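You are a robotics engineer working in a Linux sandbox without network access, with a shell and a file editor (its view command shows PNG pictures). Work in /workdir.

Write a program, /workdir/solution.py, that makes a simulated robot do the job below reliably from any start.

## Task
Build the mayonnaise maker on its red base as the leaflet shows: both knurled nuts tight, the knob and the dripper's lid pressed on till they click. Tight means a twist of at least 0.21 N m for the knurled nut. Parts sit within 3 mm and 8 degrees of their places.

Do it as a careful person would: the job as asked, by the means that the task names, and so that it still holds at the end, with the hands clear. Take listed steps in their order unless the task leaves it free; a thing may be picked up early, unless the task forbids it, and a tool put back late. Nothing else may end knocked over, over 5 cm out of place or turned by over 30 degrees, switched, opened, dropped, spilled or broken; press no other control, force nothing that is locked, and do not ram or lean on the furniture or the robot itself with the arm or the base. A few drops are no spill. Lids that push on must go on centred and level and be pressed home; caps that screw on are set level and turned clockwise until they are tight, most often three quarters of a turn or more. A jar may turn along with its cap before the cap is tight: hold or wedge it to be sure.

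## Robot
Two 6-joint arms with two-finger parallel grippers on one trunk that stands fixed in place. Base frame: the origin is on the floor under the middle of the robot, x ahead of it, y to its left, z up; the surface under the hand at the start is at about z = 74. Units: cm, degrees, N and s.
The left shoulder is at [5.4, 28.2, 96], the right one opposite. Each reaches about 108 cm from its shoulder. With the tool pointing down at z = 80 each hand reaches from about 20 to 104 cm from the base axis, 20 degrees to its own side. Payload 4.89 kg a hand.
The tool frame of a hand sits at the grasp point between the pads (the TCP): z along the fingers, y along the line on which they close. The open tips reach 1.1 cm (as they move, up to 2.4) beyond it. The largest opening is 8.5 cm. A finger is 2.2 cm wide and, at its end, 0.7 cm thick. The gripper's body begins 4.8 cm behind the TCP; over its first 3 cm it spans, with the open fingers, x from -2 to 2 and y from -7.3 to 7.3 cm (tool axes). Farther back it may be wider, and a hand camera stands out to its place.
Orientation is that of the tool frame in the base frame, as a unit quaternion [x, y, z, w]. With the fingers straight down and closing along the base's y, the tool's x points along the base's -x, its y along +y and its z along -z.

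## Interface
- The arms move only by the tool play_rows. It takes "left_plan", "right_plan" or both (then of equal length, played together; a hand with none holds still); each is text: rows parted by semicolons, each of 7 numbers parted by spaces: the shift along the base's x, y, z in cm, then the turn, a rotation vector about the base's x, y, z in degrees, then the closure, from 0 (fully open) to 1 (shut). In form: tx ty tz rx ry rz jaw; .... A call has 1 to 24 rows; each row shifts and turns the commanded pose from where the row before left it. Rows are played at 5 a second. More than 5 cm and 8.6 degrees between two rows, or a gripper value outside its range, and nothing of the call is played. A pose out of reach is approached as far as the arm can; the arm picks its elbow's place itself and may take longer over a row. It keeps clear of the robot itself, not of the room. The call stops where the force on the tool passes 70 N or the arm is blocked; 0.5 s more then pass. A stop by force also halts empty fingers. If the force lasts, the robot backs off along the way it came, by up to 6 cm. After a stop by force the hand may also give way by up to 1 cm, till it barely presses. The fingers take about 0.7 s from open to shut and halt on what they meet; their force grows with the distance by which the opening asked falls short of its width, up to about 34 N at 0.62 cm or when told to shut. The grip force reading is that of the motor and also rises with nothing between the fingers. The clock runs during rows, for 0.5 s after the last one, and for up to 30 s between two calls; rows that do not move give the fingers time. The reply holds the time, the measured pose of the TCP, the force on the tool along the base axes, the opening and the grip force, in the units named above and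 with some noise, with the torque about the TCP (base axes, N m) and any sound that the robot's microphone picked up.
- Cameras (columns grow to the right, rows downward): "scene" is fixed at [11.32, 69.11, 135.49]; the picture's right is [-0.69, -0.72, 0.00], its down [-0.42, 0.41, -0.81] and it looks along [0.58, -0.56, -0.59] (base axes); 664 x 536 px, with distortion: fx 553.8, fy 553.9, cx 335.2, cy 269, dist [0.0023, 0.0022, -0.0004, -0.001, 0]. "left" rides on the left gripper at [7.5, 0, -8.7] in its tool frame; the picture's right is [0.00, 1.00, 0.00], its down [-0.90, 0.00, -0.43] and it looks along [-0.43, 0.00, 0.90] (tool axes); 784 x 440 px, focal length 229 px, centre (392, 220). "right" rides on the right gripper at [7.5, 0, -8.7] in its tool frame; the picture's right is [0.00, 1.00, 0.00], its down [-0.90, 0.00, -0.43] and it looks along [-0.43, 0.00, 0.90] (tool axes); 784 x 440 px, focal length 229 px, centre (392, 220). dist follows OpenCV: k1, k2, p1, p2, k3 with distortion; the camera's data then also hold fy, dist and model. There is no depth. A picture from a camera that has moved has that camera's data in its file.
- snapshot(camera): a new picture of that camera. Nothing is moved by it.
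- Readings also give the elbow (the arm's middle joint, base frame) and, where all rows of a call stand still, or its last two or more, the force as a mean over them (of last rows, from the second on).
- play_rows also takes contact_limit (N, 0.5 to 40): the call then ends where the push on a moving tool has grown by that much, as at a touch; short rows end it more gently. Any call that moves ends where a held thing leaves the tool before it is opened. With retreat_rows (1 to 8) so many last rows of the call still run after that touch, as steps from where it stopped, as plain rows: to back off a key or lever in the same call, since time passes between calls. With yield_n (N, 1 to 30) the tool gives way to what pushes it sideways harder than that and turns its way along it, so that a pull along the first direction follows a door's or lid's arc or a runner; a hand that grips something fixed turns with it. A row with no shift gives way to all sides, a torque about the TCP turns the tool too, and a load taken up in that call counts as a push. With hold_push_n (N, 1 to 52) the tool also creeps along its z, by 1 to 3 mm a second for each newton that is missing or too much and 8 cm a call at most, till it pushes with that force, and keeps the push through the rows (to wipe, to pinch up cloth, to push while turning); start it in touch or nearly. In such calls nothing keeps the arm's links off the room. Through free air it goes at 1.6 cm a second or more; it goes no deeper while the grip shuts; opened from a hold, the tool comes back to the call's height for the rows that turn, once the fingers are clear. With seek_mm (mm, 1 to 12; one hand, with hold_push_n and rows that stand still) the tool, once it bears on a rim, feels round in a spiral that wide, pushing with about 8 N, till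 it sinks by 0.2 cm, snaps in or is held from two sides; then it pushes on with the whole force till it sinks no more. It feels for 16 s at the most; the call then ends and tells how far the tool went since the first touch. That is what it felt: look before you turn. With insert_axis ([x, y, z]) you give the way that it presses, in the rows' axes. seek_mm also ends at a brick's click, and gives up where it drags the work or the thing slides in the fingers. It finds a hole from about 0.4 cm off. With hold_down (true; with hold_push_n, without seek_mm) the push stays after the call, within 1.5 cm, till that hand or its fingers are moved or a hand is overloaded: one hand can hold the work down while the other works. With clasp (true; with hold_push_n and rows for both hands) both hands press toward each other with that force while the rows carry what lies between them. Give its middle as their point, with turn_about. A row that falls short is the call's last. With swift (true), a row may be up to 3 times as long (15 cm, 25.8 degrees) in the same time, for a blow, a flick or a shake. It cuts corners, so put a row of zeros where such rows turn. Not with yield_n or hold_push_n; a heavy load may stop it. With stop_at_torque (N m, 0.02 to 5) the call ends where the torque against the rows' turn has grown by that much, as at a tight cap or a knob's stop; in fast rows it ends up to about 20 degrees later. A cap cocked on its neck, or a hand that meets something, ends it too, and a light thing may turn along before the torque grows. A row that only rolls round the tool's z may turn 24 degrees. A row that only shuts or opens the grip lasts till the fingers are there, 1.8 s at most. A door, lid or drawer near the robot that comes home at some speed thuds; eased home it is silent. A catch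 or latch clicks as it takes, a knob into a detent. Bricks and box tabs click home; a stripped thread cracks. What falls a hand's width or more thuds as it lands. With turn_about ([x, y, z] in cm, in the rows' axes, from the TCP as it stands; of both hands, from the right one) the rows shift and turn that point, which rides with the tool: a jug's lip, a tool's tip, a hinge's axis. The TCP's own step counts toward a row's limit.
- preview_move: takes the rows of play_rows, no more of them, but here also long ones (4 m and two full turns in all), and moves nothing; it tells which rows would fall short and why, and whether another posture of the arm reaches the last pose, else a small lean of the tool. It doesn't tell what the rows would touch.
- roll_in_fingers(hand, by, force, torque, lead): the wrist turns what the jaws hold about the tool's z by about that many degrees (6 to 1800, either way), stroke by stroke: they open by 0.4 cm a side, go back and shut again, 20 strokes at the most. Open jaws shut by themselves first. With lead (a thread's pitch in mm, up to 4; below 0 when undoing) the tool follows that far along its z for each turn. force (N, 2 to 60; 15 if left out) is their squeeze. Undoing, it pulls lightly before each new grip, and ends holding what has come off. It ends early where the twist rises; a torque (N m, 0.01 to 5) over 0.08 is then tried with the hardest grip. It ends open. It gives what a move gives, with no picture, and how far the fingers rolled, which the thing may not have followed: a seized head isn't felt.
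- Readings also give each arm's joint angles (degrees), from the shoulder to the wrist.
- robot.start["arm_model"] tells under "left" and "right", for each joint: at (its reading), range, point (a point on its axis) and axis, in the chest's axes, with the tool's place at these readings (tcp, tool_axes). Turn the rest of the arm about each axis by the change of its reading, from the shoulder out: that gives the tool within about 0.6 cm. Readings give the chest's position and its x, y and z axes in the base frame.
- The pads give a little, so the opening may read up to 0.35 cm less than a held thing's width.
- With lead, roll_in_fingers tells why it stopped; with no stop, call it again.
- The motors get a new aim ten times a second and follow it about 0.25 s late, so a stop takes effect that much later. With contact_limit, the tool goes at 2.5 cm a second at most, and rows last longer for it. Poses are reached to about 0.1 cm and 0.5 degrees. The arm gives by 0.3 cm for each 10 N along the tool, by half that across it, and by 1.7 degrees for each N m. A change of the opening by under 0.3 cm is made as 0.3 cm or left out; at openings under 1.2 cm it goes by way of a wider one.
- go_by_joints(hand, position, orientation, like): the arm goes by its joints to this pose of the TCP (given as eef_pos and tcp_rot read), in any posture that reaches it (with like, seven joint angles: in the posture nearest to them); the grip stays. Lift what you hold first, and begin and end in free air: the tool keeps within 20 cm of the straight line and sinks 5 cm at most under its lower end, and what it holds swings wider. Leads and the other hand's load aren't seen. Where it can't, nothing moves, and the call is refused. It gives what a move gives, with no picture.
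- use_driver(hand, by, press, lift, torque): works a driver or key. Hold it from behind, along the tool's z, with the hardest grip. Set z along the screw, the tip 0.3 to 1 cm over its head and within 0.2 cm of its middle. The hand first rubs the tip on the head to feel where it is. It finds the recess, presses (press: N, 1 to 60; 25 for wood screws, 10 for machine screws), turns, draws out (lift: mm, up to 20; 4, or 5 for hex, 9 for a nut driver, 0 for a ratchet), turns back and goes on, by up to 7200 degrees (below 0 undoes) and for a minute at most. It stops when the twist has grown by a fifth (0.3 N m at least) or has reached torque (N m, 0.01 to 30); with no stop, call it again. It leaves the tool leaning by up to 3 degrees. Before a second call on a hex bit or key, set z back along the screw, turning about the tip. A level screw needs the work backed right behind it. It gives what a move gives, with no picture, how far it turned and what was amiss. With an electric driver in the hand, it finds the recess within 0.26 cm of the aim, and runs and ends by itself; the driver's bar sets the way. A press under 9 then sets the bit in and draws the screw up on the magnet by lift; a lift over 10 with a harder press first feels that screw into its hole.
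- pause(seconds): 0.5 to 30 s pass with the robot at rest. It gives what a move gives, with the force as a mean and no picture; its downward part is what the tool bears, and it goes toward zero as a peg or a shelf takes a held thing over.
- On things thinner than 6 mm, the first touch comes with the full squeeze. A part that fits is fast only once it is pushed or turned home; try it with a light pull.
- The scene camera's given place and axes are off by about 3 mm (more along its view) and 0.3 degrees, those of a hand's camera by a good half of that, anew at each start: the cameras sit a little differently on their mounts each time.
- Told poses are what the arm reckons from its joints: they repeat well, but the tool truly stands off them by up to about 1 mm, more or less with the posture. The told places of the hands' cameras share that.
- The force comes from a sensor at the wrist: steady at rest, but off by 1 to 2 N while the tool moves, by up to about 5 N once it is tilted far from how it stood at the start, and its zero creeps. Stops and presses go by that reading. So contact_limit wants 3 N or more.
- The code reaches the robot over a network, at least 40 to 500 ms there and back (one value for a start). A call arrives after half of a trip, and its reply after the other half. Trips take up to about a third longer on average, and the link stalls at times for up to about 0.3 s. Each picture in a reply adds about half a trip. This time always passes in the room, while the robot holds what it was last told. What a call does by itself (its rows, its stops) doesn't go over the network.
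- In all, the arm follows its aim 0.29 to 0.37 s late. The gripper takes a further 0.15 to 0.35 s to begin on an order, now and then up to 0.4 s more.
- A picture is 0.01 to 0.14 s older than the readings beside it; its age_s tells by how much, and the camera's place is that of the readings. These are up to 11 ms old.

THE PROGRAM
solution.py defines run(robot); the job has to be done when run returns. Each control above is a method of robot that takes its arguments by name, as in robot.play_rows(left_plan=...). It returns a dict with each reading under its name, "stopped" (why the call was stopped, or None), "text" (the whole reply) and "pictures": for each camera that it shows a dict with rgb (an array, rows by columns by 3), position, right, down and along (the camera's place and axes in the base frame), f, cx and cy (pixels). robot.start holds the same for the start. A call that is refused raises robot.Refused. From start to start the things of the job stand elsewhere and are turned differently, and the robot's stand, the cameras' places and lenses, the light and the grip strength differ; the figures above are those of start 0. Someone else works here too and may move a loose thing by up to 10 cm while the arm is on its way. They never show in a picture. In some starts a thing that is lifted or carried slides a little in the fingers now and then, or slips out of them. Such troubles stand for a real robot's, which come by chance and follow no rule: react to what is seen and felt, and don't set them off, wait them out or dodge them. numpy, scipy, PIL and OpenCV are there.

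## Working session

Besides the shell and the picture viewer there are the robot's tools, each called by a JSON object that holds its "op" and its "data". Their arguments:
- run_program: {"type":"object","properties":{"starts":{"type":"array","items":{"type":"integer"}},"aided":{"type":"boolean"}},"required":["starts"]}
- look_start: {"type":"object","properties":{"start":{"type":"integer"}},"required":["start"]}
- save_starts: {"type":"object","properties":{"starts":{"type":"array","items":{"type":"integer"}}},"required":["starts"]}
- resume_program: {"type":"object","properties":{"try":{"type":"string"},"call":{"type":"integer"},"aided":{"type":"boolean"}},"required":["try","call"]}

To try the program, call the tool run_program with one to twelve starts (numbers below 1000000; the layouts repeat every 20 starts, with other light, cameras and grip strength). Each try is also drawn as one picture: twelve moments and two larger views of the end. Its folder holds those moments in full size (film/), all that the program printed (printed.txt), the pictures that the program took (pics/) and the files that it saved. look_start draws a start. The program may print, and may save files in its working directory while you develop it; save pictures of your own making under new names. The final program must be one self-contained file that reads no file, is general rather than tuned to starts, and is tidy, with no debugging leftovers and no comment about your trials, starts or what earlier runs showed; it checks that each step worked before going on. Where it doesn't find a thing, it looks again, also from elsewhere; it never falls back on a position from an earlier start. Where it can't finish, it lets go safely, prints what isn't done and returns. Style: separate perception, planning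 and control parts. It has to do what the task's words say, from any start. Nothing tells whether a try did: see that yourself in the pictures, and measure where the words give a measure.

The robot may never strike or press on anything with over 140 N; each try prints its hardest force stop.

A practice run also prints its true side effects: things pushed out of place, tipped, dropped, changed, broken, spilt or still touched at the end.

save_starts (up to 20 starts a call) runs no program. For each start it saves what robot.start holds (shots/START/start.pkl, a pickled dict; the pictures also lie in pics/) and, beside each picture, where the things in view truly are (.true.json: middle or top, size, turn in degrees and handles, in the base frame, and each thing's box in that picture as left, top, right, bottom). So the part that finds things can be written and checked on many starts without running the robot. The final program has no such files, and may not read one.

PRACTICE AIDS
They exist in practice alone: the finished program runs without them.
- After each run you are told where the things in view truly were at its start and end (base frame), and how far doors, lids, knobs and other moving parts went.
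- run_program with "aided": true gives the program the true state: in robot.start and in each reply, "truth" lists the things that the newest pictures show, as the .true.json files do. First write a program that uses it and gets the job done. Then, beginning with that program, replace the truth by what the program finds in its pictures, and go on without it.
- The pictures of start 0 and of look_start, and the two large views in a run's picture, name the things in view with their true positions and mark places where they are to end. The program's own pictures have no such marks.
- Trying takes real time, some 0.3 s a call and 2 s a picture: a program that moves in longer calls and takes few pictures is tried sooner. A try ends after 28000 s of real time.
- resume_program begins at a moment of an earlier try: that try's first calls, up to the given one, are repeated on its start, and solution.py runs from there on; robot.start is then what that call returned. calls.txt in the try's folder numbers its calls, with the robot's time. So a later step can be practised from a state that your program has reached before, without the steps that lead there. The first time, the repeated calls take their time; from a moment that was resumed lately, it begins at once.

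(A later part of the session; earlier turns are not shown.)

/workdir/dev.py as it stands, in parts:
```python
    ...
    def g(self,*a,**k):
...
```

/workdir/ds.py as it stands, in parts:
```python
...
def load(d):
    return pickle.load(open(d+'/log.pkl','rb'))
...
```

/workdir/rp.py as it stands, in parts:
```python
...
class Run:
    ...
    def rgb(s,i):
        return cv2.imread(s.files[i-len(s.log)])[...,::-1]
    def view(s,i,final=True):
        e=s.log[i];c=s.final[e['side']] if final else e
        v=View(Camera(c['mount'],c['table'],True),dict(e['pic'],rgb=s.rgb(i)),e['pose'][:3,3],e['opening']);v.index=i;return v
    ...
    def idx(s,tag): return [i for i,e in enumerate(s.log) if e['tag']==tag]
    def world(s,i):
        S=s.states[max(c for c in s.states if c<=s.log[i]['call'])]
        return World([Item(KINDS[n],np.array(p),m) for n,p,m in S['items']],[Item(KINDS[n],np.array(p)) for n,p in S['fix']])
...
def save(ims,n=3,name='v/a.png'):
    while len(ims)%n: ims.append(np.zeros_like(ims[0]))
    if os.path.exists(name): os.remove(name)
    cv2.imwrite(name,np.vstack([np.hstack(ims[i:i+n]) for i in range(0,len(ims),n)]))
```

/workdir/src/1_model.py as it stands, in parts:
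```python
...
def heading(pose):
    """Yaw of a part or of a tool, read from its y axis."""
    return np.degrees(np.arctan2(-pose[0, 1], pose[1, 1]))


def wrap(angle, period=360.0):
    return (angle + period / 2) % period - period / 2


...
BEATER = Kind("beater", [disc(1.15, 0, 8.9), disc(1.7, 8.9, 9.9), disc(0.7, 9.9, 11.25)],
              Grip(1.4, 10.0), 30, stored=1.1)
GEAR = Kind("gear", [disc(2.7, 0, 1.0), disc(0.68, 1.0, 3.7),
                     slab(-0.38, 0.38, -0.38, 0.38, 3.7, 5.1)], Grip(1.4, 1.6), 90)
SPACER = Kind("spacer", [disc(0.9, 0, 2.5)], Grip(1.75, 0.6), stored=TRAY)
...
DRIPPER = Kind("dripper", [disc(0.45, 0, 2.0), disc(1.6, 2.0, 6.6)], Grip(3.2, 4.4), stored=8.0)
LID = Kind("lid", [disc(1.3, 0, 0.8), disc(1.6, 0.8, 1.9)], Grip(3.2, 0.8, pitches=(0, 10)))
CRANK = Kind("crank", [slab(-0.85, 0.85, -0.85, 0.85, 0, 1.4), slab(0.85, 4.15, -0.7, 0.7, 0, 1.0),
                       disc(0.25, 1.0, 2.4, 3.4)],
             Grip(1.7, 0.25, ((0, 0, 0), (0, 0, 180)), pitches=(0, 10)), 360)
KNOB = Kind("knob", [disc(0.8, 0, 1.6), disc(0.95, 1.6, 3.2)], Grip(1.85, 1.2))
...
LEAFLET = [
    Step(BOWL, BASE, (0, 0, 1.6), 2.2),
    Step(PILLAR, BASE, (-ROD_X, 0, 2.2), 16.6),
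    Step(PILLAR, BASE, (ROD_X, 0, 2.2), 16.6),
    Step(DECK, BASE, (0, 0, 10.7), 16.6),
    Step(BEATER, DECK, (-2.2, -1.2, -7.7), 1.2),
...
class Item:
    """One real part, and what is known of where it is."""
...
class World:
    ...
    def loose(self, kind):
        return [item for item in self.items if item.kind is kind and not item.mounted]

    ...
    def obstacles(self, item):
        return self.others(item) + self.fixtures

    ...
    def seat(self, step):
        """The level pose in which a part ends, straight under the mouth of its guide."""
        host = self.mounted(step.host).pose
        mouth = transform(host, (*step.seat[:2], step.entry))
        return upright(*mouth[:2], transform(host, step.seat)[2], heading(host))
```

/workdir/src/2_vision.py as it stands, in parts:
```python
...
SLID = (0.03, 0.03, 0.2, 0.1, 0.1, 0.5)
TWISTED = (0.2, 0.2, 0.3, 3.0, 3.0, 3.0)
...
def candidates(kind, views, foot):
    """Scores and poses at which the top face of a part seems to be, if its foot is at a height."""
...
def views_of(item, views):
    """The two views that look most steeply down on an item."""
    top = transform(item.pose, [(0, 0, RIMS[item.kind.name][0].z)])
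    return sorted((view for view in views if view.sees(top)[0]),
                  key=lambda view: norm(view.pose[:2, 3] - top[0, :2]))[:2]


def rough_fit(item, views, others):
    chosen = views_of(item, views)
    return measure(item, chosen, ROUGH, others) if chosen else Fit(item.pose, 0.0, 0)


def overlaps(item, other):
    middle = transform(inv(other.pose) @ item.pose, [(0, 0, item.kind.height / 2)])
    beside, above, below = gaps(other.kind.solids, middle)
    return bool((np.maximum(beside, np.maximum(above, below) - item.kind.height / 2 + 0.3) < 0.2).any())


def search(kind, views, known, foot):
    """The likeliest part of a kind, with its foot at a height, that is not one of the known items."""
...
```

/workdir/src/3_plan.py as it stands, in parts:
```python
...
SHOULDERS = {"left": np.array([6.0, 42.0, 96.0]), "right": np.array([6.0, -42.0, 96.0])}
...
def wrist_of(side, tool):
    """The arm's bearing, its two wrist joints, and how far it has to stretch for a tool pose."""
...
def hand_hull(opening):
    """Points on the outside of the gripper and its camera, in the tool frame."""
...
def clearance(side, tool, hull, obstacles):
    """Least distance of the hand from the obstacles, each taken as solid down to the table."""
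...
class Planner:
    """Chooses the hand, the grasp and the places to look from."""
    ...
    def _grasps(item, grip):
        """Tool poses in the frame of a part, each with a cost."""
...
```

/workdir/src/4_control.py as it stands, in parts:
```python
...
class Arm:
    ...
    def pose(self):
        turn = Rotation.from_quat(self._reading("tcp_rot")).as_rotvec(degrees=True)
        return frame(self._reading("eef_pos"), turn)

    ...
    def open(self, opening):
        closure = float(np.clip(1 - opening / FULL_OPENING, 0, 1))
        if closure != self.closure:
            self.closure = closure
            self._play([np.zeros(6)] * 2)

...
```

{"op": "run_program", "data": {"starts": [33,34,35,36,37,38,39,40,41,42,44,45], "aided": true}}

```text
start 33: the program ran to its end; ended at 1322 s after 671 calls; force stops 0; side effects: none; picture: runs/018_start33/film.png
truly, at the start (base frame, cm): mixer base middle [60.8, 11.5, 82.3], turned -82.0 degrees; mixing bowl middle [75.4, 39.0, 78.1], turned -64.0 degrees; gear deck middle [55.9, 37.8, 75.0], turned -54.0 degrees; geared beater middle [78.3, -11.6, 80.8], turned -85.0 degrees; geared beater middle [78.8, -17.6, 80.8], turned -85.0 degrees; drive gear middle [47.5, 2.3, 76.5], turned -128.0 degrees; top bridge middle [75.2, 12.6, 74.5], turned -77.0 degrees; crank arm middle [43.8, -5.9, 75.2], turned -125.0 degrees; oil dripper middle [79.3, -23.1, 85.3], turned -85.0 degrees; tall pillar middle [68.0, -15.3, 79.4], turned -90.0 degrees; short spacer middle [67.9, -5.3, 76.4], turned -90.0 degrees; tall pillar middle [68.0, -20.3, 79.4], turned -90.0 degrees; short spacer middle [67.9, -10.3, 76.4], turned -90.0 degrees; crank knob middle [55.5, -18.9, 75.6], turned -106.0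 degrees; dripper lid middle [76.1, 27.4, 74.9], turned -96.0 degrees; knurled nut middle [62.9, -7.8, 76.0], turned -90.0 degrees
truly, at the end (base frame, cm): mixer base middle [60.8, 11.4, 82.3], turned -82.0 degrees; mixing bowl middle [60.8, 11.4, 79.7], turned -86.0 degrees; gear deck middle [60.5, 11.4, 85.7], turned -82.0 degrees; geared beater middle [59.3, 13.4, 82.7], turned -43.0 degrees; geared beater middle [59.9, 9.0, 82.7], turned -69.0 degrees; drive gear middle [62.9, 11.7, 88.4], turned -171.0 degrees; top bridge middle [61.6, 11.5, 88.9], turned -82.0 degrees; crank arm middle [63.1, 10.0, 90.7], turned -81.0 degrees; oil dripper middle [56.4, 10.8, 87.2], turned -72.0 degrees; tall pillar middle [59.6, 19.9, 80.4], turned -118.0 degrees; short spacer middle [59.5, 19.8, 87.1], turned -67.0 degrees; tall pillar middle [61.9, 3.0, 80.4], turned -56.0 degrees; short spacer middle [61.9, 3.0, 87.1], turned -83.0 degrees; crank knob middle [51.3, -28.9, 74.9], turned 150.0 degrees; dripper lid middle [56.4, 10.8, 90.7], turned -118.0 degrees; knurled nut middle [59.6, 19.9, 90.2], turned -155.0 degrees
pillar: stopped in row 5 (left hand): the held thing left the tool; the commanded pose is now the measured one
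knob: the knob is not where it was
knob: the knob is not where it was
knob: the knob is not where it was
knob: no knob is to be seen
knob: no knob is to be seen
knob: no knob is to be seen
NOT DONE knob t 1322.2 cpu 67

start 34: the program ran to its end; ended at 1127 s after 516 calls; force stops 0; side effects: none; picture: runs/018_start34/film.png
truly, at the start (base frame, cm): mixer base middle [62.2, 11.4, 82.3], turned -83.0 degrees; mixing bowl middle [76.7, 43.0, 78.1], turned -89.0 degrees; gear deck middle [57.8, 40.8, 75.0], turned -87.0 degrees; geared beater middle [79.4, -11.3, 80.8], turned -60.0 degrees; geared beater middle [82.4, -16.5, 80.8], turned -60.0 degrees; drive gear middle [47.7, 1.8, 76.5], turned -122.0 degrees; top bridge middle [78.5, 10.4, 74.5], turned -96.0 degrees; crank arm middle [45.5, -6.3, 75.2], turned -91.0 degrees; oil dripper middle [85.1, -21.3, 85.3], turned -60.0 degrees; tall pillar middle [68.8, -18.0, 79.4], turned -93.0 degrees; short spacer middle [69.3, -8.0, 76.4], turned -93.0 degrees; tall pillar middle [68.5, -23.0, 79.4], turned -93.0 degrees; short spacer middle [69.0, -13.0, 76.4], turned -93.0 degrees; crank knob middle [48.4, -23.3, 75.6], turned -99.0 degrees; dripper lid middle [69.3, 32.9, 74.9], turned -126.0 degrees; knurled nut middle [64.2, -10.3, 76.0], turned -93.0 degrees
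truly, at the end (base frame, cm): mixer base middle [62.2, 11.4, 82.3], turned -83.0 degrees; mixing bowl middle [62.2, 11.4, 79.7], turned -111.0 degrees; gear deck middle [61.9, 11.4, 85.7], turned -83.0 degrees; geared beater middle [60.7, 13.4, 82.7], turned -30.0 degrees; geared beater middle [61.2, 9.1, 82.7], turned 52.0 degrees; drive gear middle [64.3, 11.7, 88.4], turned -173.0 degrees; top bridge middle [63.1, 11.6, 88.9], turned -83.0 degrees; crank arm middle [64.6, 10.0, 90.7], turned -83.0 degrees; oil dripper middle [57.8, 10.8, 87.2], turned -53.0 degrees; tall pillar middle [61.1, 19.9, 80.4], turned -119.0 degrees; tall pillar middle [63.2, 3.1, 80.4], turned -101.0 degrees; short spacer middle [63.2, 3.0, 87.1], turned -88.0 degrees; crank knob middle [64.8, 8.2, 92.1], turned -127.0 degrees; dripper lid middle [57.8, 10.8, 90.7], turned -148.0 degrees; knurled nut middle [61.1, 19.9, 90.2], turned -172.0 degrees; knurled nut middle [63.2, 3.0, 90.2], turned -173.0 degrees
built t 1127.3 cpu 49

start 35: the program ran to its end; ended at 1241 s after 806 calls; force stops 0; side effects: none; picture: runs/018_start35/film.png
truly, at the start (base frame, cm): mixer base middle [60.7, 12.7, 82.3], turned -78.0 degrees; mixing bowl middle [73.9, 41.5, 78.1], turned -103.0 degrees; gear deck middle [55.5, 39.2, 75.0], turned -98.0 degrees; geared beater middle [87.4, 2.8, 80.8], turned -91.0 degrees; geared beater middle [87.3, -3.2, 80.8], turned -91.0 degrees; drive gear middle [54.3, -6.5, 76.5], turned -101.0 degrees; top bridge middle [76.9, 11.3, 74.5], turned -102.0 degrees; crank arm middle [55.4, -14.2, 75.2], turned -115.0 degrees; oil dripper middle [87.2, -8.7, 85.3], turned -91.0 degrees; tall pillar middle [70.1, -16.9, 79.4],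 turned -104.0 degrees; short spacer middle [72.4, -7.2, 76.4], turned -104.0 degrees; tall pillar middle [68.9, -21.8, 79.4], turned -104.0 degrees; short spacer middle [71.3, -12.1, 76.4], turned -104.0 degrees; crank knob middle [48.8, -17.9, 75.6], turned -90.0 degrees; dripper lid middle [76.8, 26.2, 74.9], turned -102.0 degrees; knurled nut middle [67.0, -8.5, 76.0], turned -104.0 degrees
truly, at the end (base frame, cm): mixer base middle [60.7, 12.7, 82.3], turned -78.0 degrees; mixing bowl middle [60.7, 12.7, 79.7], turned -121.0 degrees; gear deck middle [60.4, 12.6, 85.7], turned -78.0 degrees; geared beater middle [59.9, 10.3, 82.7], turned -123.0 degrees; geared beater middle [58.9, 14.6, 82.7], turned -62.0 degrees; drive gear middle [62.7, 13.2, 88.4], turned -78.0 degrees; top bridge middle [76.9, 11.3, 74.5], turned -102.0 degrees; crank arm middle [55.4, -14.2, 75.2], turned -115.0 degrees; oil dripper middle [87.2, -8.7, 85.3], turned -91.0 degrees; short spacer middle [72.4, -7.2, 76.4], turned -104.0 degrees; tall pillar middle [62.4, 4.3, 80.4], turned -108.0 degrees; short spacer middle [58.9, 21.1, 87.1], turned -74.0 degrees; crank knob middle [49.7, -18.2, 75.6], turned -89.0 degrees; dripper lid middle [76.8, 26.2, 74.9], turned -102.0 degrees; knurled nut middle [67.0, -8.5, 76.0], turned -104.0 degrees; knurled nut middle [65.1, -16.3, 76.0], turned -104.0 degrees
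beater: no beater is to be seen
beater: no beater is to be seen
spacer: the spacer does not go into its place
spacer: the spacer does not go into its place
spacer: the spacer does not go into its place
spacer: the spacer does not go into its place
spacer: the spacer does not go into its place
spacer: the spacer does not go into its place
NOT DONE spacer t 1240.5 cpu 65

start 36: the program ran to its end; ended at 1233 s after 579 calls; force stops 0; side effects: sw nut1 on the floor; picture: runs/018_start36/film.png
truly, at the start (base frame, cm): mixer base middle [60.1, 13.6, 82.3], turned -88.0 degrees; mixing bowl middle [73.2, 41.0, 78.1], turned -73.0 degrees; gear deck middle [53.7, 39.4, 75.0], turned -101.0 degrees; geared beater middle [87.4, 0.3, 80.8], turned -74.0 degrees; geared beater middle [89.0, -5.5, 80.8], turned -74.0 degrees; drive gear middle [44.8, 6.7, 76.5], turned -94.0 degrees; top bridge middle [78.5, 16.9, 74.5], turned -89.0 degrees; crank arm middle [62.4, -15.8, 75.2], turned -68.0 degrees; oil dripper middle [90.5, -10.7, 85.3], turned -74.0 degrees; tall pillar middle [73.4, -13.2, 79.4], turned -90.0 degrees; short spacer middle [73.3, -3.2, 76.4], turned -90.0 degrees; tall pillar middle [73.4, -18.2, 79.4], turned -90.0 degrees; short spacer middle [73.3, -8.2, 76.4], turned -90.0 degrees; crank knob middle [50.4, -12.8, 75.6], turned -66.0 degrees; dripper lid middle [70.2, 20.0, 74.9], turned -86.0 degrees; knurled nut middle [68.3, -5.7, 76.0], turned -90.0 degrees
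truly, at the end (base frame, cm): mixer base middle [60.0, 13.6, 82.3], turned -88.0 degrees; mixing bowl middle [60.1, 13.6, 79.7], turned -100.0 degrees; gear deck middle [59.8, 13.5, 85.7], turned -88.0 degrees; geared beater middle [58.7, 15.7, 82.7], turned -49.0 degrees; geared beater middle [58.8, 11.3, 82.7], turned 8.0 degrees; drive gear middle [62.2, 13.6, 88.4], turned -86.0 degrees; top bridge middle [60.9, 13.6, 88.9], turned -88.0 degrees; crank arm middle [62.4, -15.8, 75.2], turned -68.0 degrees; oil dripper middle [90.5, -10.7, 85.3], turned -74.0 degrees; tall pillar middle [60.3, 5.1, 80.4], turned -105.0 degrees; short spacer middle [60.3, 5.0, 87.1], turned -74.0 degrees; crank knob middle [50.4, -12.8, 75.6], turned -66.0 degrees; dripper lid middle [70.2, 20.0, 74.9], turned -86.0 degrees; knurled nut middle [59.7, 22.0, 90.2], turned -172.0 degrees
beater: the beater is not where it was
bridge: the bridge is not where it was
nut: the nut is not in its place
nut: no nut is to be seen
nut: no nut is to be seen
nut: no nut is to be seen
nut: no nut is to be seen
nut: no nut is to be seen
NOT DONE nut t 1232.6 cpu 55

start 37: the program ran to its end; ended at 1313 s after 626 calls; force stops 0; side effects: none; picture: runs/018_start37/film.png
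truly, at the start (base frame, cm): mixer base middle [62.9, 11.2, 82.3], turned -78.0 degrees; mixing bowl middle [72.2, 40.6, 78.1], turned -88.0 degrees; gear deck middle [56.5, 37.2, 75.0], turned -100.0 degrees; geared beater middle [85.3, -6.2, 80.8], turned -121.0 degrees; geared beater middle [82.2, -11.3, 80.8], turned -121.0 degrees; drive gear middle [45.3, -2.4, 76.5], turned -93.0 degrees; top bridge middle [78.0, 18.5, 74.5], turned -90.0 degrees; crank arm middle [48.0, -13.8, 75.2], turned -90.0 degrees; oil dripper middle [79.4, -16.1, 85.3], turned -121.0 degrees; tall pillar middle [71.4, -18.0, 79.4], turned -91.0 degrees; short spacer middle [71.7, -8.0, 76.4], turned -91.0 degrees; tall pillar middle [71.3, -23.0, 79.4], turned -91.0 degrees; short spacer middle [71.5, -13.0, 76.4], turned -91.0 degrees; crank knob middle [42.8, -11.0, 75.6], turned -85.0 degrees; dripper lid middle [71.3, 29.7, 74.9], turned -102.0 degrees; knurled nut middle [66.6, -10.4, 76.0], turned -91.0 degrees
truly, at the end (base frame, cm): mixer base middle [62.9, 11.2, 82.3], turned -78.0 degrees; mixing bowl middle [62.9, 11.2, 79.7], turned -104.0 degrees; gear deck middle [62.7, 11.1, 85.7], turned -78.0 degrees; geared beater middle [61.3, 13.0, 82.7], turned -120.0 degrees; geared beater middle [62.3, 8.8, 82.7], turned -64.0 degrees; drive gear middle [65.1, 11.6, 88.4], turned -169.0 degrees; top bridge middle [63.7, 11.3, 88.9], turned -78.0 degrees; crank arm middle [65.4, 10.0, 90.7], turned -79.0 degrees; oil dripper middle [58.7, 10.2, 87.2], turned -123.0 degrees; tall pillar middle [61.1, 19.5, 80.4], turned -114.0 degrees; tall pillar middle [64.7, 2.8, 80.4], turned -23.0 degrees; short spacer middle [64.6, 2.9, 87.1], turned -66.0 degrees; crank knob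 middle [65.8, 8.2, 92.1], turned -31.0 degrees; dripper lid middle [58.7, 10.2, 90.7], turned -120.0 degrees; knurled nut middle [61.1, 19.5, 90.2], turned 175.0 degrees; knurled nut middle [64.6, 2.9, 90.2], turned -29.0 degrees
pillar: the base is not where it was
bridge: stopped in row 7 (left hand): the held thing left the tool; the commanded pose is now the measured one
knob: the knob is not where it was
built t 1312.9 cpu 62

start 38: the program ran to its end; ended at 1162 s after 524 calls; force stops 0; side effects: none; picture: runs/018_start38/film.png
truly, at the start (base frame, cm): mixer base middle [60.4, 11.1, 82.3], turned -76.0 degrees; mixing bowl middle [73.7, 39.0, 78.1], turned -83.0 degrees; gear deck middle [57.4, 36.9, 75.0], turned -80.0 degrees; geared beater middle [85.2, -9.5, 80.8], turned -109.0 degrees; geared beater middle [83.2, -15.1, 80.8], turned -109.0 degrees; drive gear middle [50.1, -4.9, 76.5], turned -91.0 degrees; top bridge middle [75.8, 9.9, 74.5], turned -81.0 degrees; crank arm middle [41.8, -7.1, 75.2], turned -110.0 degrees; oil dripper middle [81.4, -20.3, 85.3], turned -109.0 degrees; tall pillar middle [69.8, -17.0, 79.4], turned -97.0 degrees; short spacer middle [71.0, -7.1, 76.4], turned -97.0 degrees; tall pillar middle [69.2, -22.0, 79.4], turned -97.0 degrees; short spacer middle [70.4, -12.1, 76.4], turned -97.0 degrees; crank knob middle [48.7, -12.2, 75.6], turned -95.0 degrees; dripper lid middle [68.6, 28.1, 74.9], turned -102.0 degrees; knurled nut middle [65.7, -9.0, 76.0], turned -97.0 degrees
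truly, at the end (base frame, cm): mixer base middle [60.4, 11.1, 82.3], turned -76.0 degrees; mixing bowl middle [60.4, 11.1, 79.7], turned -98.0 degrees; gear deck middle [60.1, 11.0, 85.7], turned -76.0 degrees; geared beater middle [58.6, 12.9, 82.7], turned -92.0 degrees; geared beater middle [59.7, 8.6, 82.7], turned -62.0 degrees; drive gear middle [62.5, 11.5, 88.4], turned -77.0 degrees; top bridge middle [61.2, 11.3, 88.9], turned -76.0 degrees; crank arm middle [62.8, 9.8, 90.7], turned -77.0 degrees; oil dripper middle [56.1, 9.9, 87.2], turned -94.0 degrees; tall pillar middle [58.4, 19.3, 80.4], turned -113.0 degrees; short spacer middle [58.3, 19.4, 87.1], turned -96.0 degrees; tall pillar middle [62.3, 2.9, 80.4], turned -99.0 degrees; short spacer middle [62.4, 2.8, 87.1], turned -99.0 degrees; crank knob middle [63.2, 8.1, 92.1], turned -112.0 degrees; dripper lid middle [56.1, 9.9, 90.7], turned -117.0 degrees; knurled nut middle [58.3, 19.3, 90.2], turned -168.0 degrees
built t 1162.2 cpu 50

start 39: the program ran to its end; ended at 758 s after 405 calls; force stops 0; side effects: none; picture: runs/018_start39/film.png
truly, at the start (base frame, cm): mixer base middle [67.1, 12.5, 82.3], turned -92.0 degrees; mixing bowl middle [74.7, 39.3, 78.1], turned -109.0 degrees; gear deck middle [49.0, 26.0, 75.0], turned -105.0 degrees; geared beater middle [80.6, -5.9, 80.8], turned -80.0 degrees; geared beater middle [81.6, -11.8, 80.8], turned -80.0 degrees; drive gear middle [49.4, 5.1, 76.5], turned -68.0 degrees; top bridge middle [79.3, 10.3, 74.5], turned -94.0 degrees; crank arm middle [48.1, -12.7, 75.2], turned -102.0 degrees; oil dripper middle [82.5, -17.2, 85.3], turned -80.0 degrees; tall pillar middle [69.9, -13.1, 79.4], turned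 -83.0 degrees; short spacer middle [68.7, -3.2, 76.4], turned -83.0 degrees; tall pillar middle [70.5, -18.1, 79.4], turned -83.0 degrees; short spacer middle [69.3, -8.1, 76.4], turned -83.0 degrees; crank knob middle [56.1, -20.8, 75.6], turned -114.0 degrees; dripper lid middle [75.4, 27.8, 74.9], turned -89.0 degrees; knurled nut middle [64.1, -6.2, 76.0], turned -83.0 degrees
truly, at the end (base frame, cm): mixer base middle [67.1, 12.5, 82.3], turned -92.0 degrees; mixing bowl middle [67.1, 12.5, 79.7], turned -137.0 degrees; gear deck middle [49.2, 26.1, 75.0], turned -105.0 degrees; geared beater middle [80.6, -5.9, 80.8], turned -80.0 degrees; geared beater middle [81.6, -11.8, 80.8], turned -80.0 degrees; drive gear middle [49.4, 5.1, 76.5], turned -68.0 degrees; top bridge middle [79.3, 10.3, 74.5], turned -94.0 degrees; crank arm middle [48.1, -12.7, 75.2], turned -102.0 degrees; oil dripper middle [82.5, -17.2, 85.3], turned -80.0 degrees; tall pillar middle [67.4, 21.0, 80.4], turned -118.0 degrees; short spacer middle [68.7, -3.2, 76.4], turned -83.0 degrees; tall pillar middle [66.9, 4.0, 80.4], turned -118.0 degrees; short spacer middle [69.3, -8.1, 76.4], turned -83.0 degrees; crank knob middle [56.1, -20.8, 75.6], turned -114.0 degrees; dripper lid middle [75.4, 27.8, 74.9], turned -89.0 degrees; knurled nut middle [64.1, -6.2, 76.0], turned -83.0 degrees
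deck: the base is not where it was
deck: stopped in row 5 (right hand): the held thing left the tool; the commanded pose is now the measured one
deck: the base is not where it was
deck: the base is not where it was
deck: the base is not where it was
deck: the base is not where it was
NOT DONE deck t 758.1 cpu 60

start 40: the program ran to its end; ended at 1197 s after 531 calls; force stops 0; side effects: none; picture: runs/018_start40/film.png
truly, at the start (base frame, cm): mixer base middle [64.6, 10.6, 82.3], turned -91.0 degrees; mixing bowl middle [75.2, 40.8, 78.1], turned -82.0 degrees; gear deck middle [55.6, 38.0, 75.0], turned -68.0 degrees; geared beater middle [89.8, -4.7, 80.8], turned -121.0 degrees; geared beater middle [86.7, -9.9, 80.8], turned -121.0 degrees; drive gear middle [47.2, -2.9, 76.5], turned -61.0 degrees; top bridge middle [78.8, 13.0, 74.5], turned -93.0 degrees; crank arm middle [55.5, -9.9, 75.2], turned -56.0 degrees; oil dripper middle [83.9, -14.6, 85.3], turned -121.0 degrees; tall pillar middle [70.6, -16.5, 79.4], turned -105.0 degrees; short spacer middle [73.2, -6.8, 76.4], turned -105.0 degrees; tall pillar middle [69.2, -21.3, 79.4], turned -105.0 degrees; short spacer middle [71.9, -11.7, 76.4], turned -105.0 degrees; crank knob middle [45.6, -14.4, 75.6], turned -66.0 degrees; dripper lid middle [68.9, 28.0, 74.9], turned -78.0 degrees; knurled nut middle [67.7, -7.9, 76.0], turned -105.0 degrees
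truly, at the end (base frame, cm): mixer base middle [64.6, 10.6, 82.3], turned -91.0 degrees; mixing bowl middle [64.6, 10.6, 79.7], turned -112.0 degrees; gear deck middle [64.4, 10.6, 85.7], turned -91.0 degrees; geared beater middle [63.4, 12.9, 82.7], turned -111.0 degrees; geared beater middle [63.4, 8.4, 82.7], turned -108.0 degrees; drive gear middle [66.7, 10.5, 88.4], turned -91.0 degrees; top bridge middle [65.5, 10.6, 88.9], turned -91.0 degrees; crank arm middle [66.8, 8.9, 90.7], turned -90.0 degrees; oil dripper middle [60.1, 10.7, 87.2], turned -137.0 degrees; tall pillar middle [64.4, 2.1, 80.4], turned -127.0 degrees; short spacer middle [64.3, 2.1, 87.1], turned -87.0 degrees; crank knob middle [66.8, 7.0, 92.1], turned -99.0 degrees; dripper lid middle [60.1, 10.7, 90.7], turned -79.0 degrees; knurled nut middle [64.7, 19.1, 90.2], turned -117.0 degrees; knurled nut middle [64.4, 2.1, 90.2], turned -117.0 degrees
built t 1196.7 cpu 48

start 41: the program ran to its end; ended at 1321 s after 585 calls; force stops 0; side effects: none; picture: runs/018_start41/film.png
truly, at the start (base frame, cm): mixer base middle [65.4, 13.1, 82.3], turned -97.0 degrees; mixing bowl middle [75.7, 40.3, 78.1], turned -86.0 degrees; gear deck middle [58.0, 39.3, 75.0], turned -77.0 degrees; geared beater middle [87.2, 3.5, 80.8], turned -86.0 degrees; geared beater middle [87.6, -2.5, 80.8], turned -86.0 degrees; drive gear middle [53.9, -4.2, 76.5], turned -64.0 degrees; top bridge middle [78.4, 11.7, 74.5], turned -94.0 degrees; crank arm middle [53.7, -12.0, 75.2], turned -77.0 degrees; oil dripper middle [87.9, -7.9, 85.3], turned -86.0 degrees; tall pillar middle [74.5, -17.0, 79.4], turned -88.0 degrees; short spacer middle [74.3, -7.0, 76.4], turned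 -88.0 degrees; tall pillar middle [74.7, -22.0, 79.4], turned -88.0 degrees; short spacer middle [74.4, -12.0, 76.4], turned -88.0 degrees; crank knob middle [41.2, -11.8, 75.6], turned -88.0 degrees; dripper lid middle [76.1, 27.9, 74.9], turned -66.0 degrees; knurled nut middle [69.3, -9.6, 76.0], turned -88.0 degrees
truly, at the end (base frame, cm): mixer base middle [65.3, 13.1, 82.3], turned -97.0 degrees; mixing bowl middle [65.3, 13.1, 79.7], turned -124.0 degrees; gear deck middle [65.1, 13.1, 85.7], turned -97.0 degrees; geared beater middle [63.8, 11.1, 82.7], turned -120.0 degrees; geared beater middle [64.3, 15.4, 82.7], turned -58.0 degrees; drive gear middle [67.4, 12.8, 88.4], turned -5.0 degrees; top bridge middle [66.2, 13.0, 88.9], turned -97.0 degrees; crank arm middle [67.3, 11.1, 90.7], turned -94.0 degrees; oil dripper middle [60.9, 13.6, 87.2], turned -108.0 degrees; tall pillar middle [66.3, 21.6, 80.4], turned -45.0 degrees; short spacer middle [66.3, 21.5, 87.1], turned -66.0 degrees; tall pillar middle [64.4, 4.6, 80.4], turned -34.0 degrees; short spacer middle [64.3, 4.6, 87.1], turned -69.0 degrees; crank knob middle [67.2, 9.3, 92.1], turned -127.0 degrees; dripper lid middle [60.9, 13.6, 90.7], turned -87.0 degrees; knurled nut middle [66.3, 21.5, 90.2], turned -46.0 degrees
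pillar: the pillar is not where it was
beater: no beater is to be seen
beater: no beater is to be seen
built t 1320.9 cpu 60

start 42: the program ran to its end; ended at 468 s after 229 calls; force stops 0; side effects: none; picture: runs/018_start42/film.png
truly, at the start (base frame, cm): mixer base middle [66.2, 11.0, 82.3], turned -91.0 degrees; mixing bowl middle [74.6, 41.3, 78.1], turned -76.0 degrees; gear deck middle [50.1, 35.6, 75.0], turned -123.0 degrees; geared beater middle [92.3, -5.4, 80.8], turned -121.0 degrees; geared beater middle [89.3, -10.5, 80.8], turned -121.0 degrees; drive gear middle [50.7, -1.9, 76.5], turned -70.0 degrees; top bridge middle [79.3, 11.4, 74.5], turned -92.0 degrees; crank arm middle [52.0, -15.3, 75.2], turned -97.0 degrees; oil dripper middle [86.5, -15.3, 85.3], turned -121.0 degrees; tall pillar middle [71.9, -14.4, 79.4], turned -86.0 degrees; short spacer middle [71.2, -4.4, 76.4], turned -86.0 degrees; tall pillar middle [72.3, -19.4, 79.4], turned -86.0 degrees; short spacer middle [71.5, -9.4, 76.4], turned -86.0 degrees; crank knob middle [59.2, -11.7, 75.6], turned -75.0 degrees; dripper lid middle [78.8, 26.4, 74.9], turned -82.0 degrees; knurled nut middle [66.4, -7.3, 76.0], turned -86.0 degrees
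truly, at the end (base frame, cm): mixer base middle [66.2, 11.0, 82.3], turned -91.0 degrees; mixing bowl middle [66.3, 11.0, 79.7], turned -108.0 degrees; gear deck middle [50.1, 35.6, 75.0], turned -123.0 degrees; geared beater middle [92.3, -5.4, 80.8], turned -121.0 degrees; geared beater middle [89.3, -10.5, 80.8], turned -121.0 degrees; drive gear middle [50.7, -1.9, 76.5], turned -70.0 degrees; top bridge middle [79.3, 11.4, 74.5], turned -92.0 degrees; crank arm middle [52.0, -15.3, 75.2], turned -97.0 degrees; oil dripper middle [86.5, -15.3, 85.3], turned -121.0 degrees; tall pillar middle [66.3, 19.5, 80.4], turned -130.0 degrees; short spacer middle [71.2, -4.4, 76.4], turned -86.0 degrees; tall pillar middle [71.3, -27.8, 74.8], turned -61.0 degrees; short spacer middle [71.5, -9.4, 76.4], turned -86.0 degrees; crank knob middle [59.2, -11.7, 75.6], turned -75.0 degrees; dripper lid middle [78.8, 26.4, 74.9], turned -82.0 degrees; knurled nut middle [66.4, -7.3, 76.0], turned -86.0 degrees
pillar: stopped in row 5 (left hand): the held thing left the tool; the commanded pose is now the measured one
pillar: no pillar is to be seen
pillar: no pillar is to be seen
pillar: no pillar is to be seen
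pillar: no pillar is to be seen
pillar: no pillar is to be seen
NOT DONE pillar t 467.9 cpu 39

start 44: the program ran to its end; ended at 1337 s after 553 calls; force stops 0; side effects: none; picture: runs/018_start44/film.png
truly, at the start (base frame, cm): mixer base middle [62.4, 12.0, 82.3], turned -92.0 degrees; mixing bowl middle [76.4, 37.6, 78.1], turned -92.0 degrees; gear deck middle [53.8, 38.8, 75.0], turned -67.0 degrees; geared beater middle [83.5, -7.7, 80.8], turned -67.0 degrees; geared beater middle [85.9, -13.3, 80.8], turned -67.0 degrees; drive gear middle [49.1, 5.0, 76.5], turned -111.0 degrees; top bridge middle [76.7, 11.4, 74.5], turned -81.0 degrees; crank arm middle [53.0, -4.3, 75.2], turned -121.0 degrees; oil dripper middle [88.0, -18.3, 85.3], turned -67.0 degrees; tall pillar middle [68.6, -13.7, 79.4], turned -90.0 degrees; short spacer middle [68.6, -3.7, 76.4], turned -90.0 degrees; tall pillar middle [68.7, -18.7, 79.4], turned -90.0 degrees; short spacer middle [68.6, -8.7, 76.4], turned -90.0 degrees; crank knob middle [52.1, -13.7, 75.6], turned -63.0 degrees; dripper lid middle [67.7, 26.2, 74.9], turned -77.0 degrees; knurled nut middle [63.6, -6.2, 76.0], turned -90.0 degrees
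truly, at the end (base frame, cm): mixer base middle [62.4, 12.0, 82.3], turned -92.0 degrees; mixing bowl middle [62.5, 12.0, 79.7], turned -128.0 degrees; gear deck middle [62.2, 12.0, 85.7], turned -92.0 degrees; geared beater middle [61.2, 14.2, 82.7], turned -47.0 degrees; geared beater middle [61.1, 9.8, 82.7], turned 13.0 degrees; drive gear middle [64.6, 11.9, 88.4], turned -92.0 degrees; top bridge middle [63.3, 11.9, 88.9], turned -92.0 degrees; crank arm middle [53.0, -4.3, 75.2], turned -121.0 degrees; oil dripper middle [57.9, 12.1, 87.2], turned -83.0 degrees; tall pillar middle [62.0, 3.5, 80.4], turned -128.0 degrees; short spacer middle [62.0, 3.5, 87.1], turned -77.0 degrees; crank knob middle [52.1, -13.7, 75.6], turned -63.0 degrees; dripper lid middle [91.2, 0.4, 75.0], turned 158.0 degrees; knurled nut middle [62.7, 20.5, 90.2], turned 111.0 degrees; knurled nut middle [62.1, 3.5, 90.2], turned -177.0 degrees
lid: stopped in row 6 (left hand): the held thing left the tool; the commanded pose is now the measured one
lid: no hand can get at the lid
lid: no hand can get at the lid
lid: no hand can get at the lid
lid: no hand can get at the lid
lid: no hand can get at the lid
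NOT DONE lid t 1337.1 cpu 48

start 45: the program ran to its end; ended at 1328 s after 603 calls; force stops 0; side effects: none; picture: runs/018_start45/film.png
truly, at the start (base frame, cm): mixer base middle [60.5, 13.8, 82.3], turned -92.0 degrees; mixing bowl middle [75.7, 41.6, 78.1], turned -76.0 degrees; gear deck middle [55.8, 37.8, 75.0], turned -112.0 degrees; geared beater middle [78.4, -8.8, 80.8], turned -73.0 degrees; geared beater middle [80.2, -14.6, 80.8], turned -73.0 degrees; drive gear middle [47.2, -2.4, 76.5], turned -78.0 degrees; top bridge middle [76.6, 8.6, 74.5], turned -102.0 degrees; crank arm middle [49.7, -12.1, 75.2], turned -105.0 degrees; oil dripper middle [81.8, -19.8, 85.3], turned -73.0 degrees; tall pillar middle [69.1, -16.8, 79.4], turned -92.0 degrees; short spacer middle [69.4, -6.8, 76.4], turned -92.0 degrees; tall pillar middle [68.9, -21.8, 79.4], turned -92.0 degrees; short spacer middle [69.2, -11.8, 76.4], turned -92.0 degrees; crank knob middle [50.7, -20.6, 75.6], turned -112.0 degrees; dripper lid middle [70.5, 28.4, 74.9], turned -58.0 degrees; knurled nut middle [64.3, -9.2, 76.0], turned -92.0 degrees
truly, at the end (base frame, cm): mixer base middle [60.5, 13.8, 82.3], turned -92.0 degrees; mixing bowl middle [60.6, 13.8, 79.7], turned -108.0 degrees; gear deck middle [60.3, 13.7, 85.7], turned -92.0 degrees; geared beater middle [59.3, 15.9, 82.7], turned -47.0 degrees; geared beater middle [59.2, 11.5, 82.7], turned 43.0 degrees; top bridge middle [61.4, 13.7, 88.9], turned -92.0 degrees; crank arm middle [49.7, -12.1, 75.2], turned -105.0 degrees; short spacer middle [60.7, 22.3, 87.1], turned -77.0 degrees; tall pillar middle [60.3, 5.4, 80.4], turned -109.0 degrees; short spacer middle [60.2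, 5.3, 87.1], turned -93.0 degrees; crank knob middle [50.7, -20.6, 75.6], turned -112.0 degrees; knurled nut middle [60.8, 22.3, 90.2], turned 171.0 degrees; knurled nut middle [60.3, 5.3, 90.2], turned -46.0 degrees
bridge: the bridge is not where it was
crank: no hand can get at the crank
crank: no hand can get at the crank
crank: no hand can get at the crank
crank: no hand can get at the crank
crank: no hand can get at the crank
crank: no hand can get at the crank
NOT DONE crank t 1327.9 cpu 50
```

```bash
cd /workdir; cat > drops.py <<'EOF'
import sys,glob,re,pickle,numpy as np
for d in sorted(sum((glob.glob(a) for a in sys.argv[1:]),[])):
    N=open(d+'/notes.txt').read().splitlines();L=pickle.load(open(d+'/log.pkl','rb'))['log']
    for i,l in enumerate(N):
        if 'STOPPED' in l and 'left the tool' in l:
            c=int(l.split()[1][1:]);j=max(k for k,e in enumerate(L) if e['call']<c);e=L[j]
            st=[x for x in N[:i] if '=====' in x][-1].split()[-1];g=[x for x in N[:i] if 'GRIPPED' in x][-1]
            T=[t for t in L[min(j+2,len(L)-1)]['truth']+L[min(j+5,len(L)-1)]['truth'] if st in t['name'].split()[-1] or st==t['name'].split()[0]]
            print(d[5:],st,'t',l.split()[0],'gripped at',g.split()[0],'calls after',c-int(g.split()[1][1:]),re.search(r'row \d+',l).group(0),'thud' if 'thud' in N[i-1] else '','last view',e['tag'],e['pose'][:3,3].round(1),'->',sorted({(tuple(t['centre']),t['tilt']) for t in T}))
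EOF
python3 drops.py 'runs/015*' 'runs/018*'
cat > slides.py <<'EOF'
import sys,glob,re,numpy as np
for d in sorted(sum((glob.glob(a) for a in sys.argv[1:]),[])):
    out=[]
    for l in open(d+'/notes.txt'):
        m=re.search(r'fit (\w+) (SLID|TWISTED) .*sup ([\d.]+) .*moved \[(.*?)\] \[(.*?)\]',l)
        if m and float(m.group(3))>.45:
            z=float(m.group(4).split()[2]);r=np.abs([float(x) for x in m.group(5).split()]).max()
            if abs(z)>.22 or r>2.5: out.append('%s%s %.2f%s'%(m.group(1),'*' if m.group(2)[0]=='T' else '',z,' r%.0f'%r if r>2.5 else ''))
    print(d[5:],out)
EOF
python3 slides.py 'runs/015*' 'runs/018*'
```

```text
015_start23 nut t 929.7 gripped at 925.8 calls after 2 row 6 thud last view pick [66.9 -5.9 77.8] -> [((48.1, 2.8, 74.8), 180)]
018_start33 pillar t 170.5 gripped at 167.2 calls after 2 row 5  last view pick [ 67.3 -19.8  84.7] -> [((59.6, 19.9, 80.4), 0), ((68.0, -20.3, 79.4), 0)]
018_start37 bridge t 570.1 gripped at 557.9 calls after 8 row 7  last view check_hold [46.4  2.1 94.8] -> [((50.6, 6.8, 74.5), 0)]
018_start39 deck t 317.0 gripped at 314.9 calls after 1 row 5  last view pick [50.8 31.6 76.8] -> [((49.1, 26.0, 75.0), 0)]
018_start42 pillar t 214.8 gripped at 210.2 calls after 2 row 5  last view pick [ 71.6 -18.8  84.7] -> [((66.3, 19.5, 80.4), 0), ((71.3, -27.8, 74.8), 90)]
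018_start44 lid t 1109.7 gripped at 1102.1 calls after 4 row 6 thud last view check_hold [67.8 26.6 95.6] -> [((91.2, 0.4, 75.0), 0)]
015_start23 ['bowl -0.61', 'pillar -0.24', 'deck* -0.52 r4', 'beater* -0.00 r3', 'bridge -0.38', 'dripper* -0.40 r4']
018_start33 ['bowl -0.34', 'bowl* 0.27', 'beater* -0.13 r4', 'beater* -0.03 r4', 'beater* 0.08 r6', 'crank* -0.12 r5', 'crank* -0.38']
018_start34 []
018_start35 ['beater* -0.12 r3', 'spacer* 0.29', 'spacer* 0.26 r3', 'spacer* 0.31']
018_start36 []
018_start37 ['deck* -0.48 r4']
018_start38 []
018_start39 ['deck -0.23', 'deck* -0.27']
018_start40 []
018_start41 ['lid* 0.17 r5']
018_start42 []
018_start44 ['bridge -0.45', 'lid* -0.05 r4']
018_start45 []
```

```bash
cd /workdir && f(){ sed 's/  */ /g' | cut -c1-${1:-150}; }; echo 33; grep -n "===== 15" -A7 runs/018_start33/notes.txt | cut -d- -f2- | f | head -26; echo 35; grep "stock" runs/018_start35/notes.txt | head -3 | grep -o -E "(knob|spacer|beater)\[[^]]*\]" | tr '\n' ' ' | f 900; echo; echo 45;  grep "stock" runs/018_start45/notes.txt | sed -n '1p;$p' | f 700
```

```text
33
324: 1075.5 #515 ===== 15 knob
 1075.5 #515 approach
 1079.8 #517 fit knob ROUGH [163] sup 0.96 n 19 moved [-0. -0.01 -0. ] [-0. -0. 0.] err [ 0.04 -0.02 0.05] 0.0 tilt 0
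 1085.5 #521 fit knob CLOSE [163, 164] sup 0.94 n 54 moved [ 0.01 -0.01 -0.07] [ 0. -0. 0.] err [ 0.05 -0.03 -0.02] 0.0 tilt 0
 1090.4 #525 fit knob CLOSE [163, 164, 165] sup 0.03 n 72 moved [ 0. 0. -0.] [-0. -0. -0.] err [4.25 9.97 0.68] 0.0 tilt 86
 1090.4 #525 SETBACK the knob is not where it was
 1090.4 #525 clear_hand
 1100.4 #527 survey
-
333: 1120.4 #542 ===== 15 knob
 1120.4 #542 approach
 1128.1 #545 fit knob ROUGH [172] sup 0.63 n 20 moved [-0.32 0.06 -0. ] [-0. -0. 0.] err [0.15 0.63 0.75] 0.0 tilt 86
 1134.1 #549 fit knob CLOSE [172, 173] sup 0.08 n 55 moved [-0.05 -0.02 -0.12] [0. 0. 0.] err [0.09 0.6 0.63] 0.0 tilt 86
 1134.1 #549 SETBACK the knob is not where it was
 1134.1 #549 clear_hand
 1142.5 #551 survey
 1180.8 #579 stock base[ 60.8 11.5 74.1 -81.5] knob[ 51.8 -28.2 74.1 0. ]
341: 1180.8 #579 ===== 15 knob
 1180.8 #579 approach
 1188.2 #582 fit knob ROUGH [187] sup 0.68 n 23 moved [-0.32 -0.04 -0. ] [ 0. -0. 0.] err [0.14 0.63 0.77] 0.0 tilt 86
 1194.0 #586 fit knob CLOSE [187, 188] sup 0.11 n 56 moved [-0.03 -0. -0.09] [ 0. 0. -0.] err [0.11 0.63 0.68] 0.0 tilt 86
 1194.0 #586 SETBACK the knob is not where it was
 1194.0 #586 clear_hand
 1202.6 #588 survey
 1240.7 #616 stock base[ 60.8 11.5 74.1 -81.5]
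349: 1240.7 #616 ===== 15 knob
35
beater[87.3 -3.1 75.2 -1.4] knob[72.7 -7.1 74. 0. ] spacer[ 71.3 -12.1 75.2 -0. ] spacer[ 48.8 -18. 74.1 0. ] knob[72.7 -7.1 74. 0. ] spacer[ 71.3 -12.1 75.2 -0. ] spacer[ 48.8 -18. 74.3 -0. ] knob[72.6 -7.2 74.1 -0. ] spacer[ 71.2 -12.1 75.3 -0. ] spacer[ 48.8 -17.9 74.5 -0. ] beater[87.4 2.9 75.2 -1.2] 

45
 66.7 #40 stock base[ 60.5 13.7 74. -91.7] bridge[ 75.7 8.6 74.2 -102.2] deck[ 56.1 37.6 74.1 -111.5] bowl[75.7 41.5 74.1 0. ] gear[47.2 -2.5 74.1 12.2] beater[ 80.2 -14.6 75.2 -12.6] beater[ 78.4 -8.9 75.1 -12.5] dripper[ 81.8 -19.8 82.1 0. ] pillar[ 69.1 -16.9 75.1 0. ] pillar[ 68.9 -21.9 75.2 0. ] nut[ 64.1 -17.2 75.1 0.6] nut[64.3 -9.2 75.1 0.3] lid[70.5 28.2 74. 0. ] crank[ 50.1 -10.6 74. -104.7] knob[ 50.7 -20.7 74.1 -0. ] spacer[69.5 -6.9 75.3 0. ] spacer[ 69.3 -11.9 75.2 0. ]
 1322.8 #602 stock base[ 60.6 13.8 74.1 -91.8] crank[ 50.1 -10.6 74. -104.3] knob[ 50.7 -20.7 74. -0. ]
```

```bash
cd /workdir && cat > t_tmp.py <<'EOF'
from rp import *
R=Run('runs/018_start45');W=R.world(len(R.log)-1);P=Planner(W)
print([(i.kind.name,np.r_[i.pose[:3,3],heading(i.pose)].round(1)) for i in W.items if i.kind in(GEAR,CRANK,LID,DRIPPER)],[(i.kind.name,i.pose[:3,3].round(1)) for i in W.fixtures])
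it=W.loose(CRANK)[0];goal=W.seat(LEAFLET[14]);hull=hand_hull(3.7)
for side in SHOULDERS:
    for g,c in P._grasps(it,CRANK.grip):
        print(side,[(round(wrap(heading(p@g)-wrist_of(side,p@g)[0])),round(wrist_of(side,p@g)[2]),round(clearance(side,p@g,hull,W.obstacles(it)),1)) for p in(it.pose,goal)])
R=Run('runs/018_start35');V=[R.view(i,False) for i in R.idx('survey')[:6]];V=[R.view(i) for i in R.idx('survey')[:6]];W=R.world(20)
known=[i for i in W.items if i.kind not in(SPACER,KNOB,BEATER)]
for kind,foot in (KNOB,74),(SPACER,75.2),(BEATER,75.1):
    for sc,p in candidates(kind,V,foot)[:4]:
        it=Item(kind,p);f=rough_fit(it,V,known);print(kind.name,foot,'%.2f'%sc,p[:3,3],any(overlaps(it,o) for o in known),'%.2f'%f.support,f.count,f.pose[:3,3],[v.index for v in views_of(it,V)])
R3=Run('runs/018_start33');ims=[cv2.resize(R3.rgb(i)[...,::-1],None,fx=.8,fy=.8) for i in(164,165)]+[cv2.resize(R.rgb(i)[...,::-1],None,fx=.8,fy=.8) for i in R.idx('survey')[3:6:2]]
save(ims,2)
EOF
python3 t_tmp.py
```

```text
[('gear', array([ 62.7,  13.7,  85.7, -92.2])), ('dripper', array([ 56.1,  13.7,  83.8, -91.6])), ('lid', array([ 56.1,  13.8,  89.9, -91.6])), ('crank', array([  50.1,  -10.6,   74. , -104.3]))] [('rack', array([ 80.2, -14.6,  74. ])), ('rack', array([78.4, -8.9, 74. ])), ('rack', array([ 81.8, -19.8,  74. ])), ('peg', array([ 69.1, -16.9,  74. ])), ('peg', array([ 68.9, -21.9,  74. ])), ('peg', array([69.5, -6.9, 74. ])), ('peg', array([ 69.3, -11.9,  74. ]))]
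left [(-66, 57, np.float64(2.1)), (-78, 56, np.float64(0.2))]
left [(114, 57, np.float64(2.1)), (102, 56, np.float64(0.2))]
left [(-69, 55, np.float64(1.2)), (-82, 54, np.float64(0.2))]
left [(118, 60, 3.0), (106, 58, np.float64(0.2))]
right [(-126, 43, 3.0), (-127, 71, np.float64(0.2))]
right [(54, 43, 3.0), (53, 71, np.float64(0.2))]
right [(-129, 47, 3.0), (-130, 75, np.float64(0.2))]
right [(59, 39, 3.0), (56, 68, np.float64(0.2))]
knob 74 0.66 [ 48.8 -17.8  74. ] False 0.81 58 [ 48.85 -17.9   74.03] [10, 2]
knob 74 0.64 [72.4 -7.2 74. ] False 0.84 30 [72.69 -7.15 74.  ] [12, 11]
knob 74 0.61 [ 71.4 -12.2  74. ] False 0.35 42 [ 71.47 -12.08  74.  ] [11, 10]
knob 74 0.58 [53.8 36.8 74. ] True 0.00 35 [53.89 36.96 74.01] [0, 2]
spacer 75.2 0.69 [ 48.8 -17.6  75.2] False 0.16 64 [ 48.77 -17.81  75.2 ] [10, 2]
spacer 75.2 0.66 [53.6 36.8 75.2] True 0.25 64 [53.87 36.91 75.18] [0, 2]
spacer 75.2 0.66 [72.4 -7.4 75.2] False 0.85 64 [72.48 -7.24 75.25] [11, 2]
spacer 75.2 0.65 [ 71.2 -12.   75.2] False 0.84 64 [ 71.31 -12.08  75.21] [11, 10]
beater 75.1 0.72 [87.  -3.2 75.1] False 0.37 121 [87.26 -3.12 75.16] [12, 11]
beater 75.1 0.70 [87.2  2.8 75.1] False 0.26 132 [87.3   2.84 75.19] [12, 2]
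```

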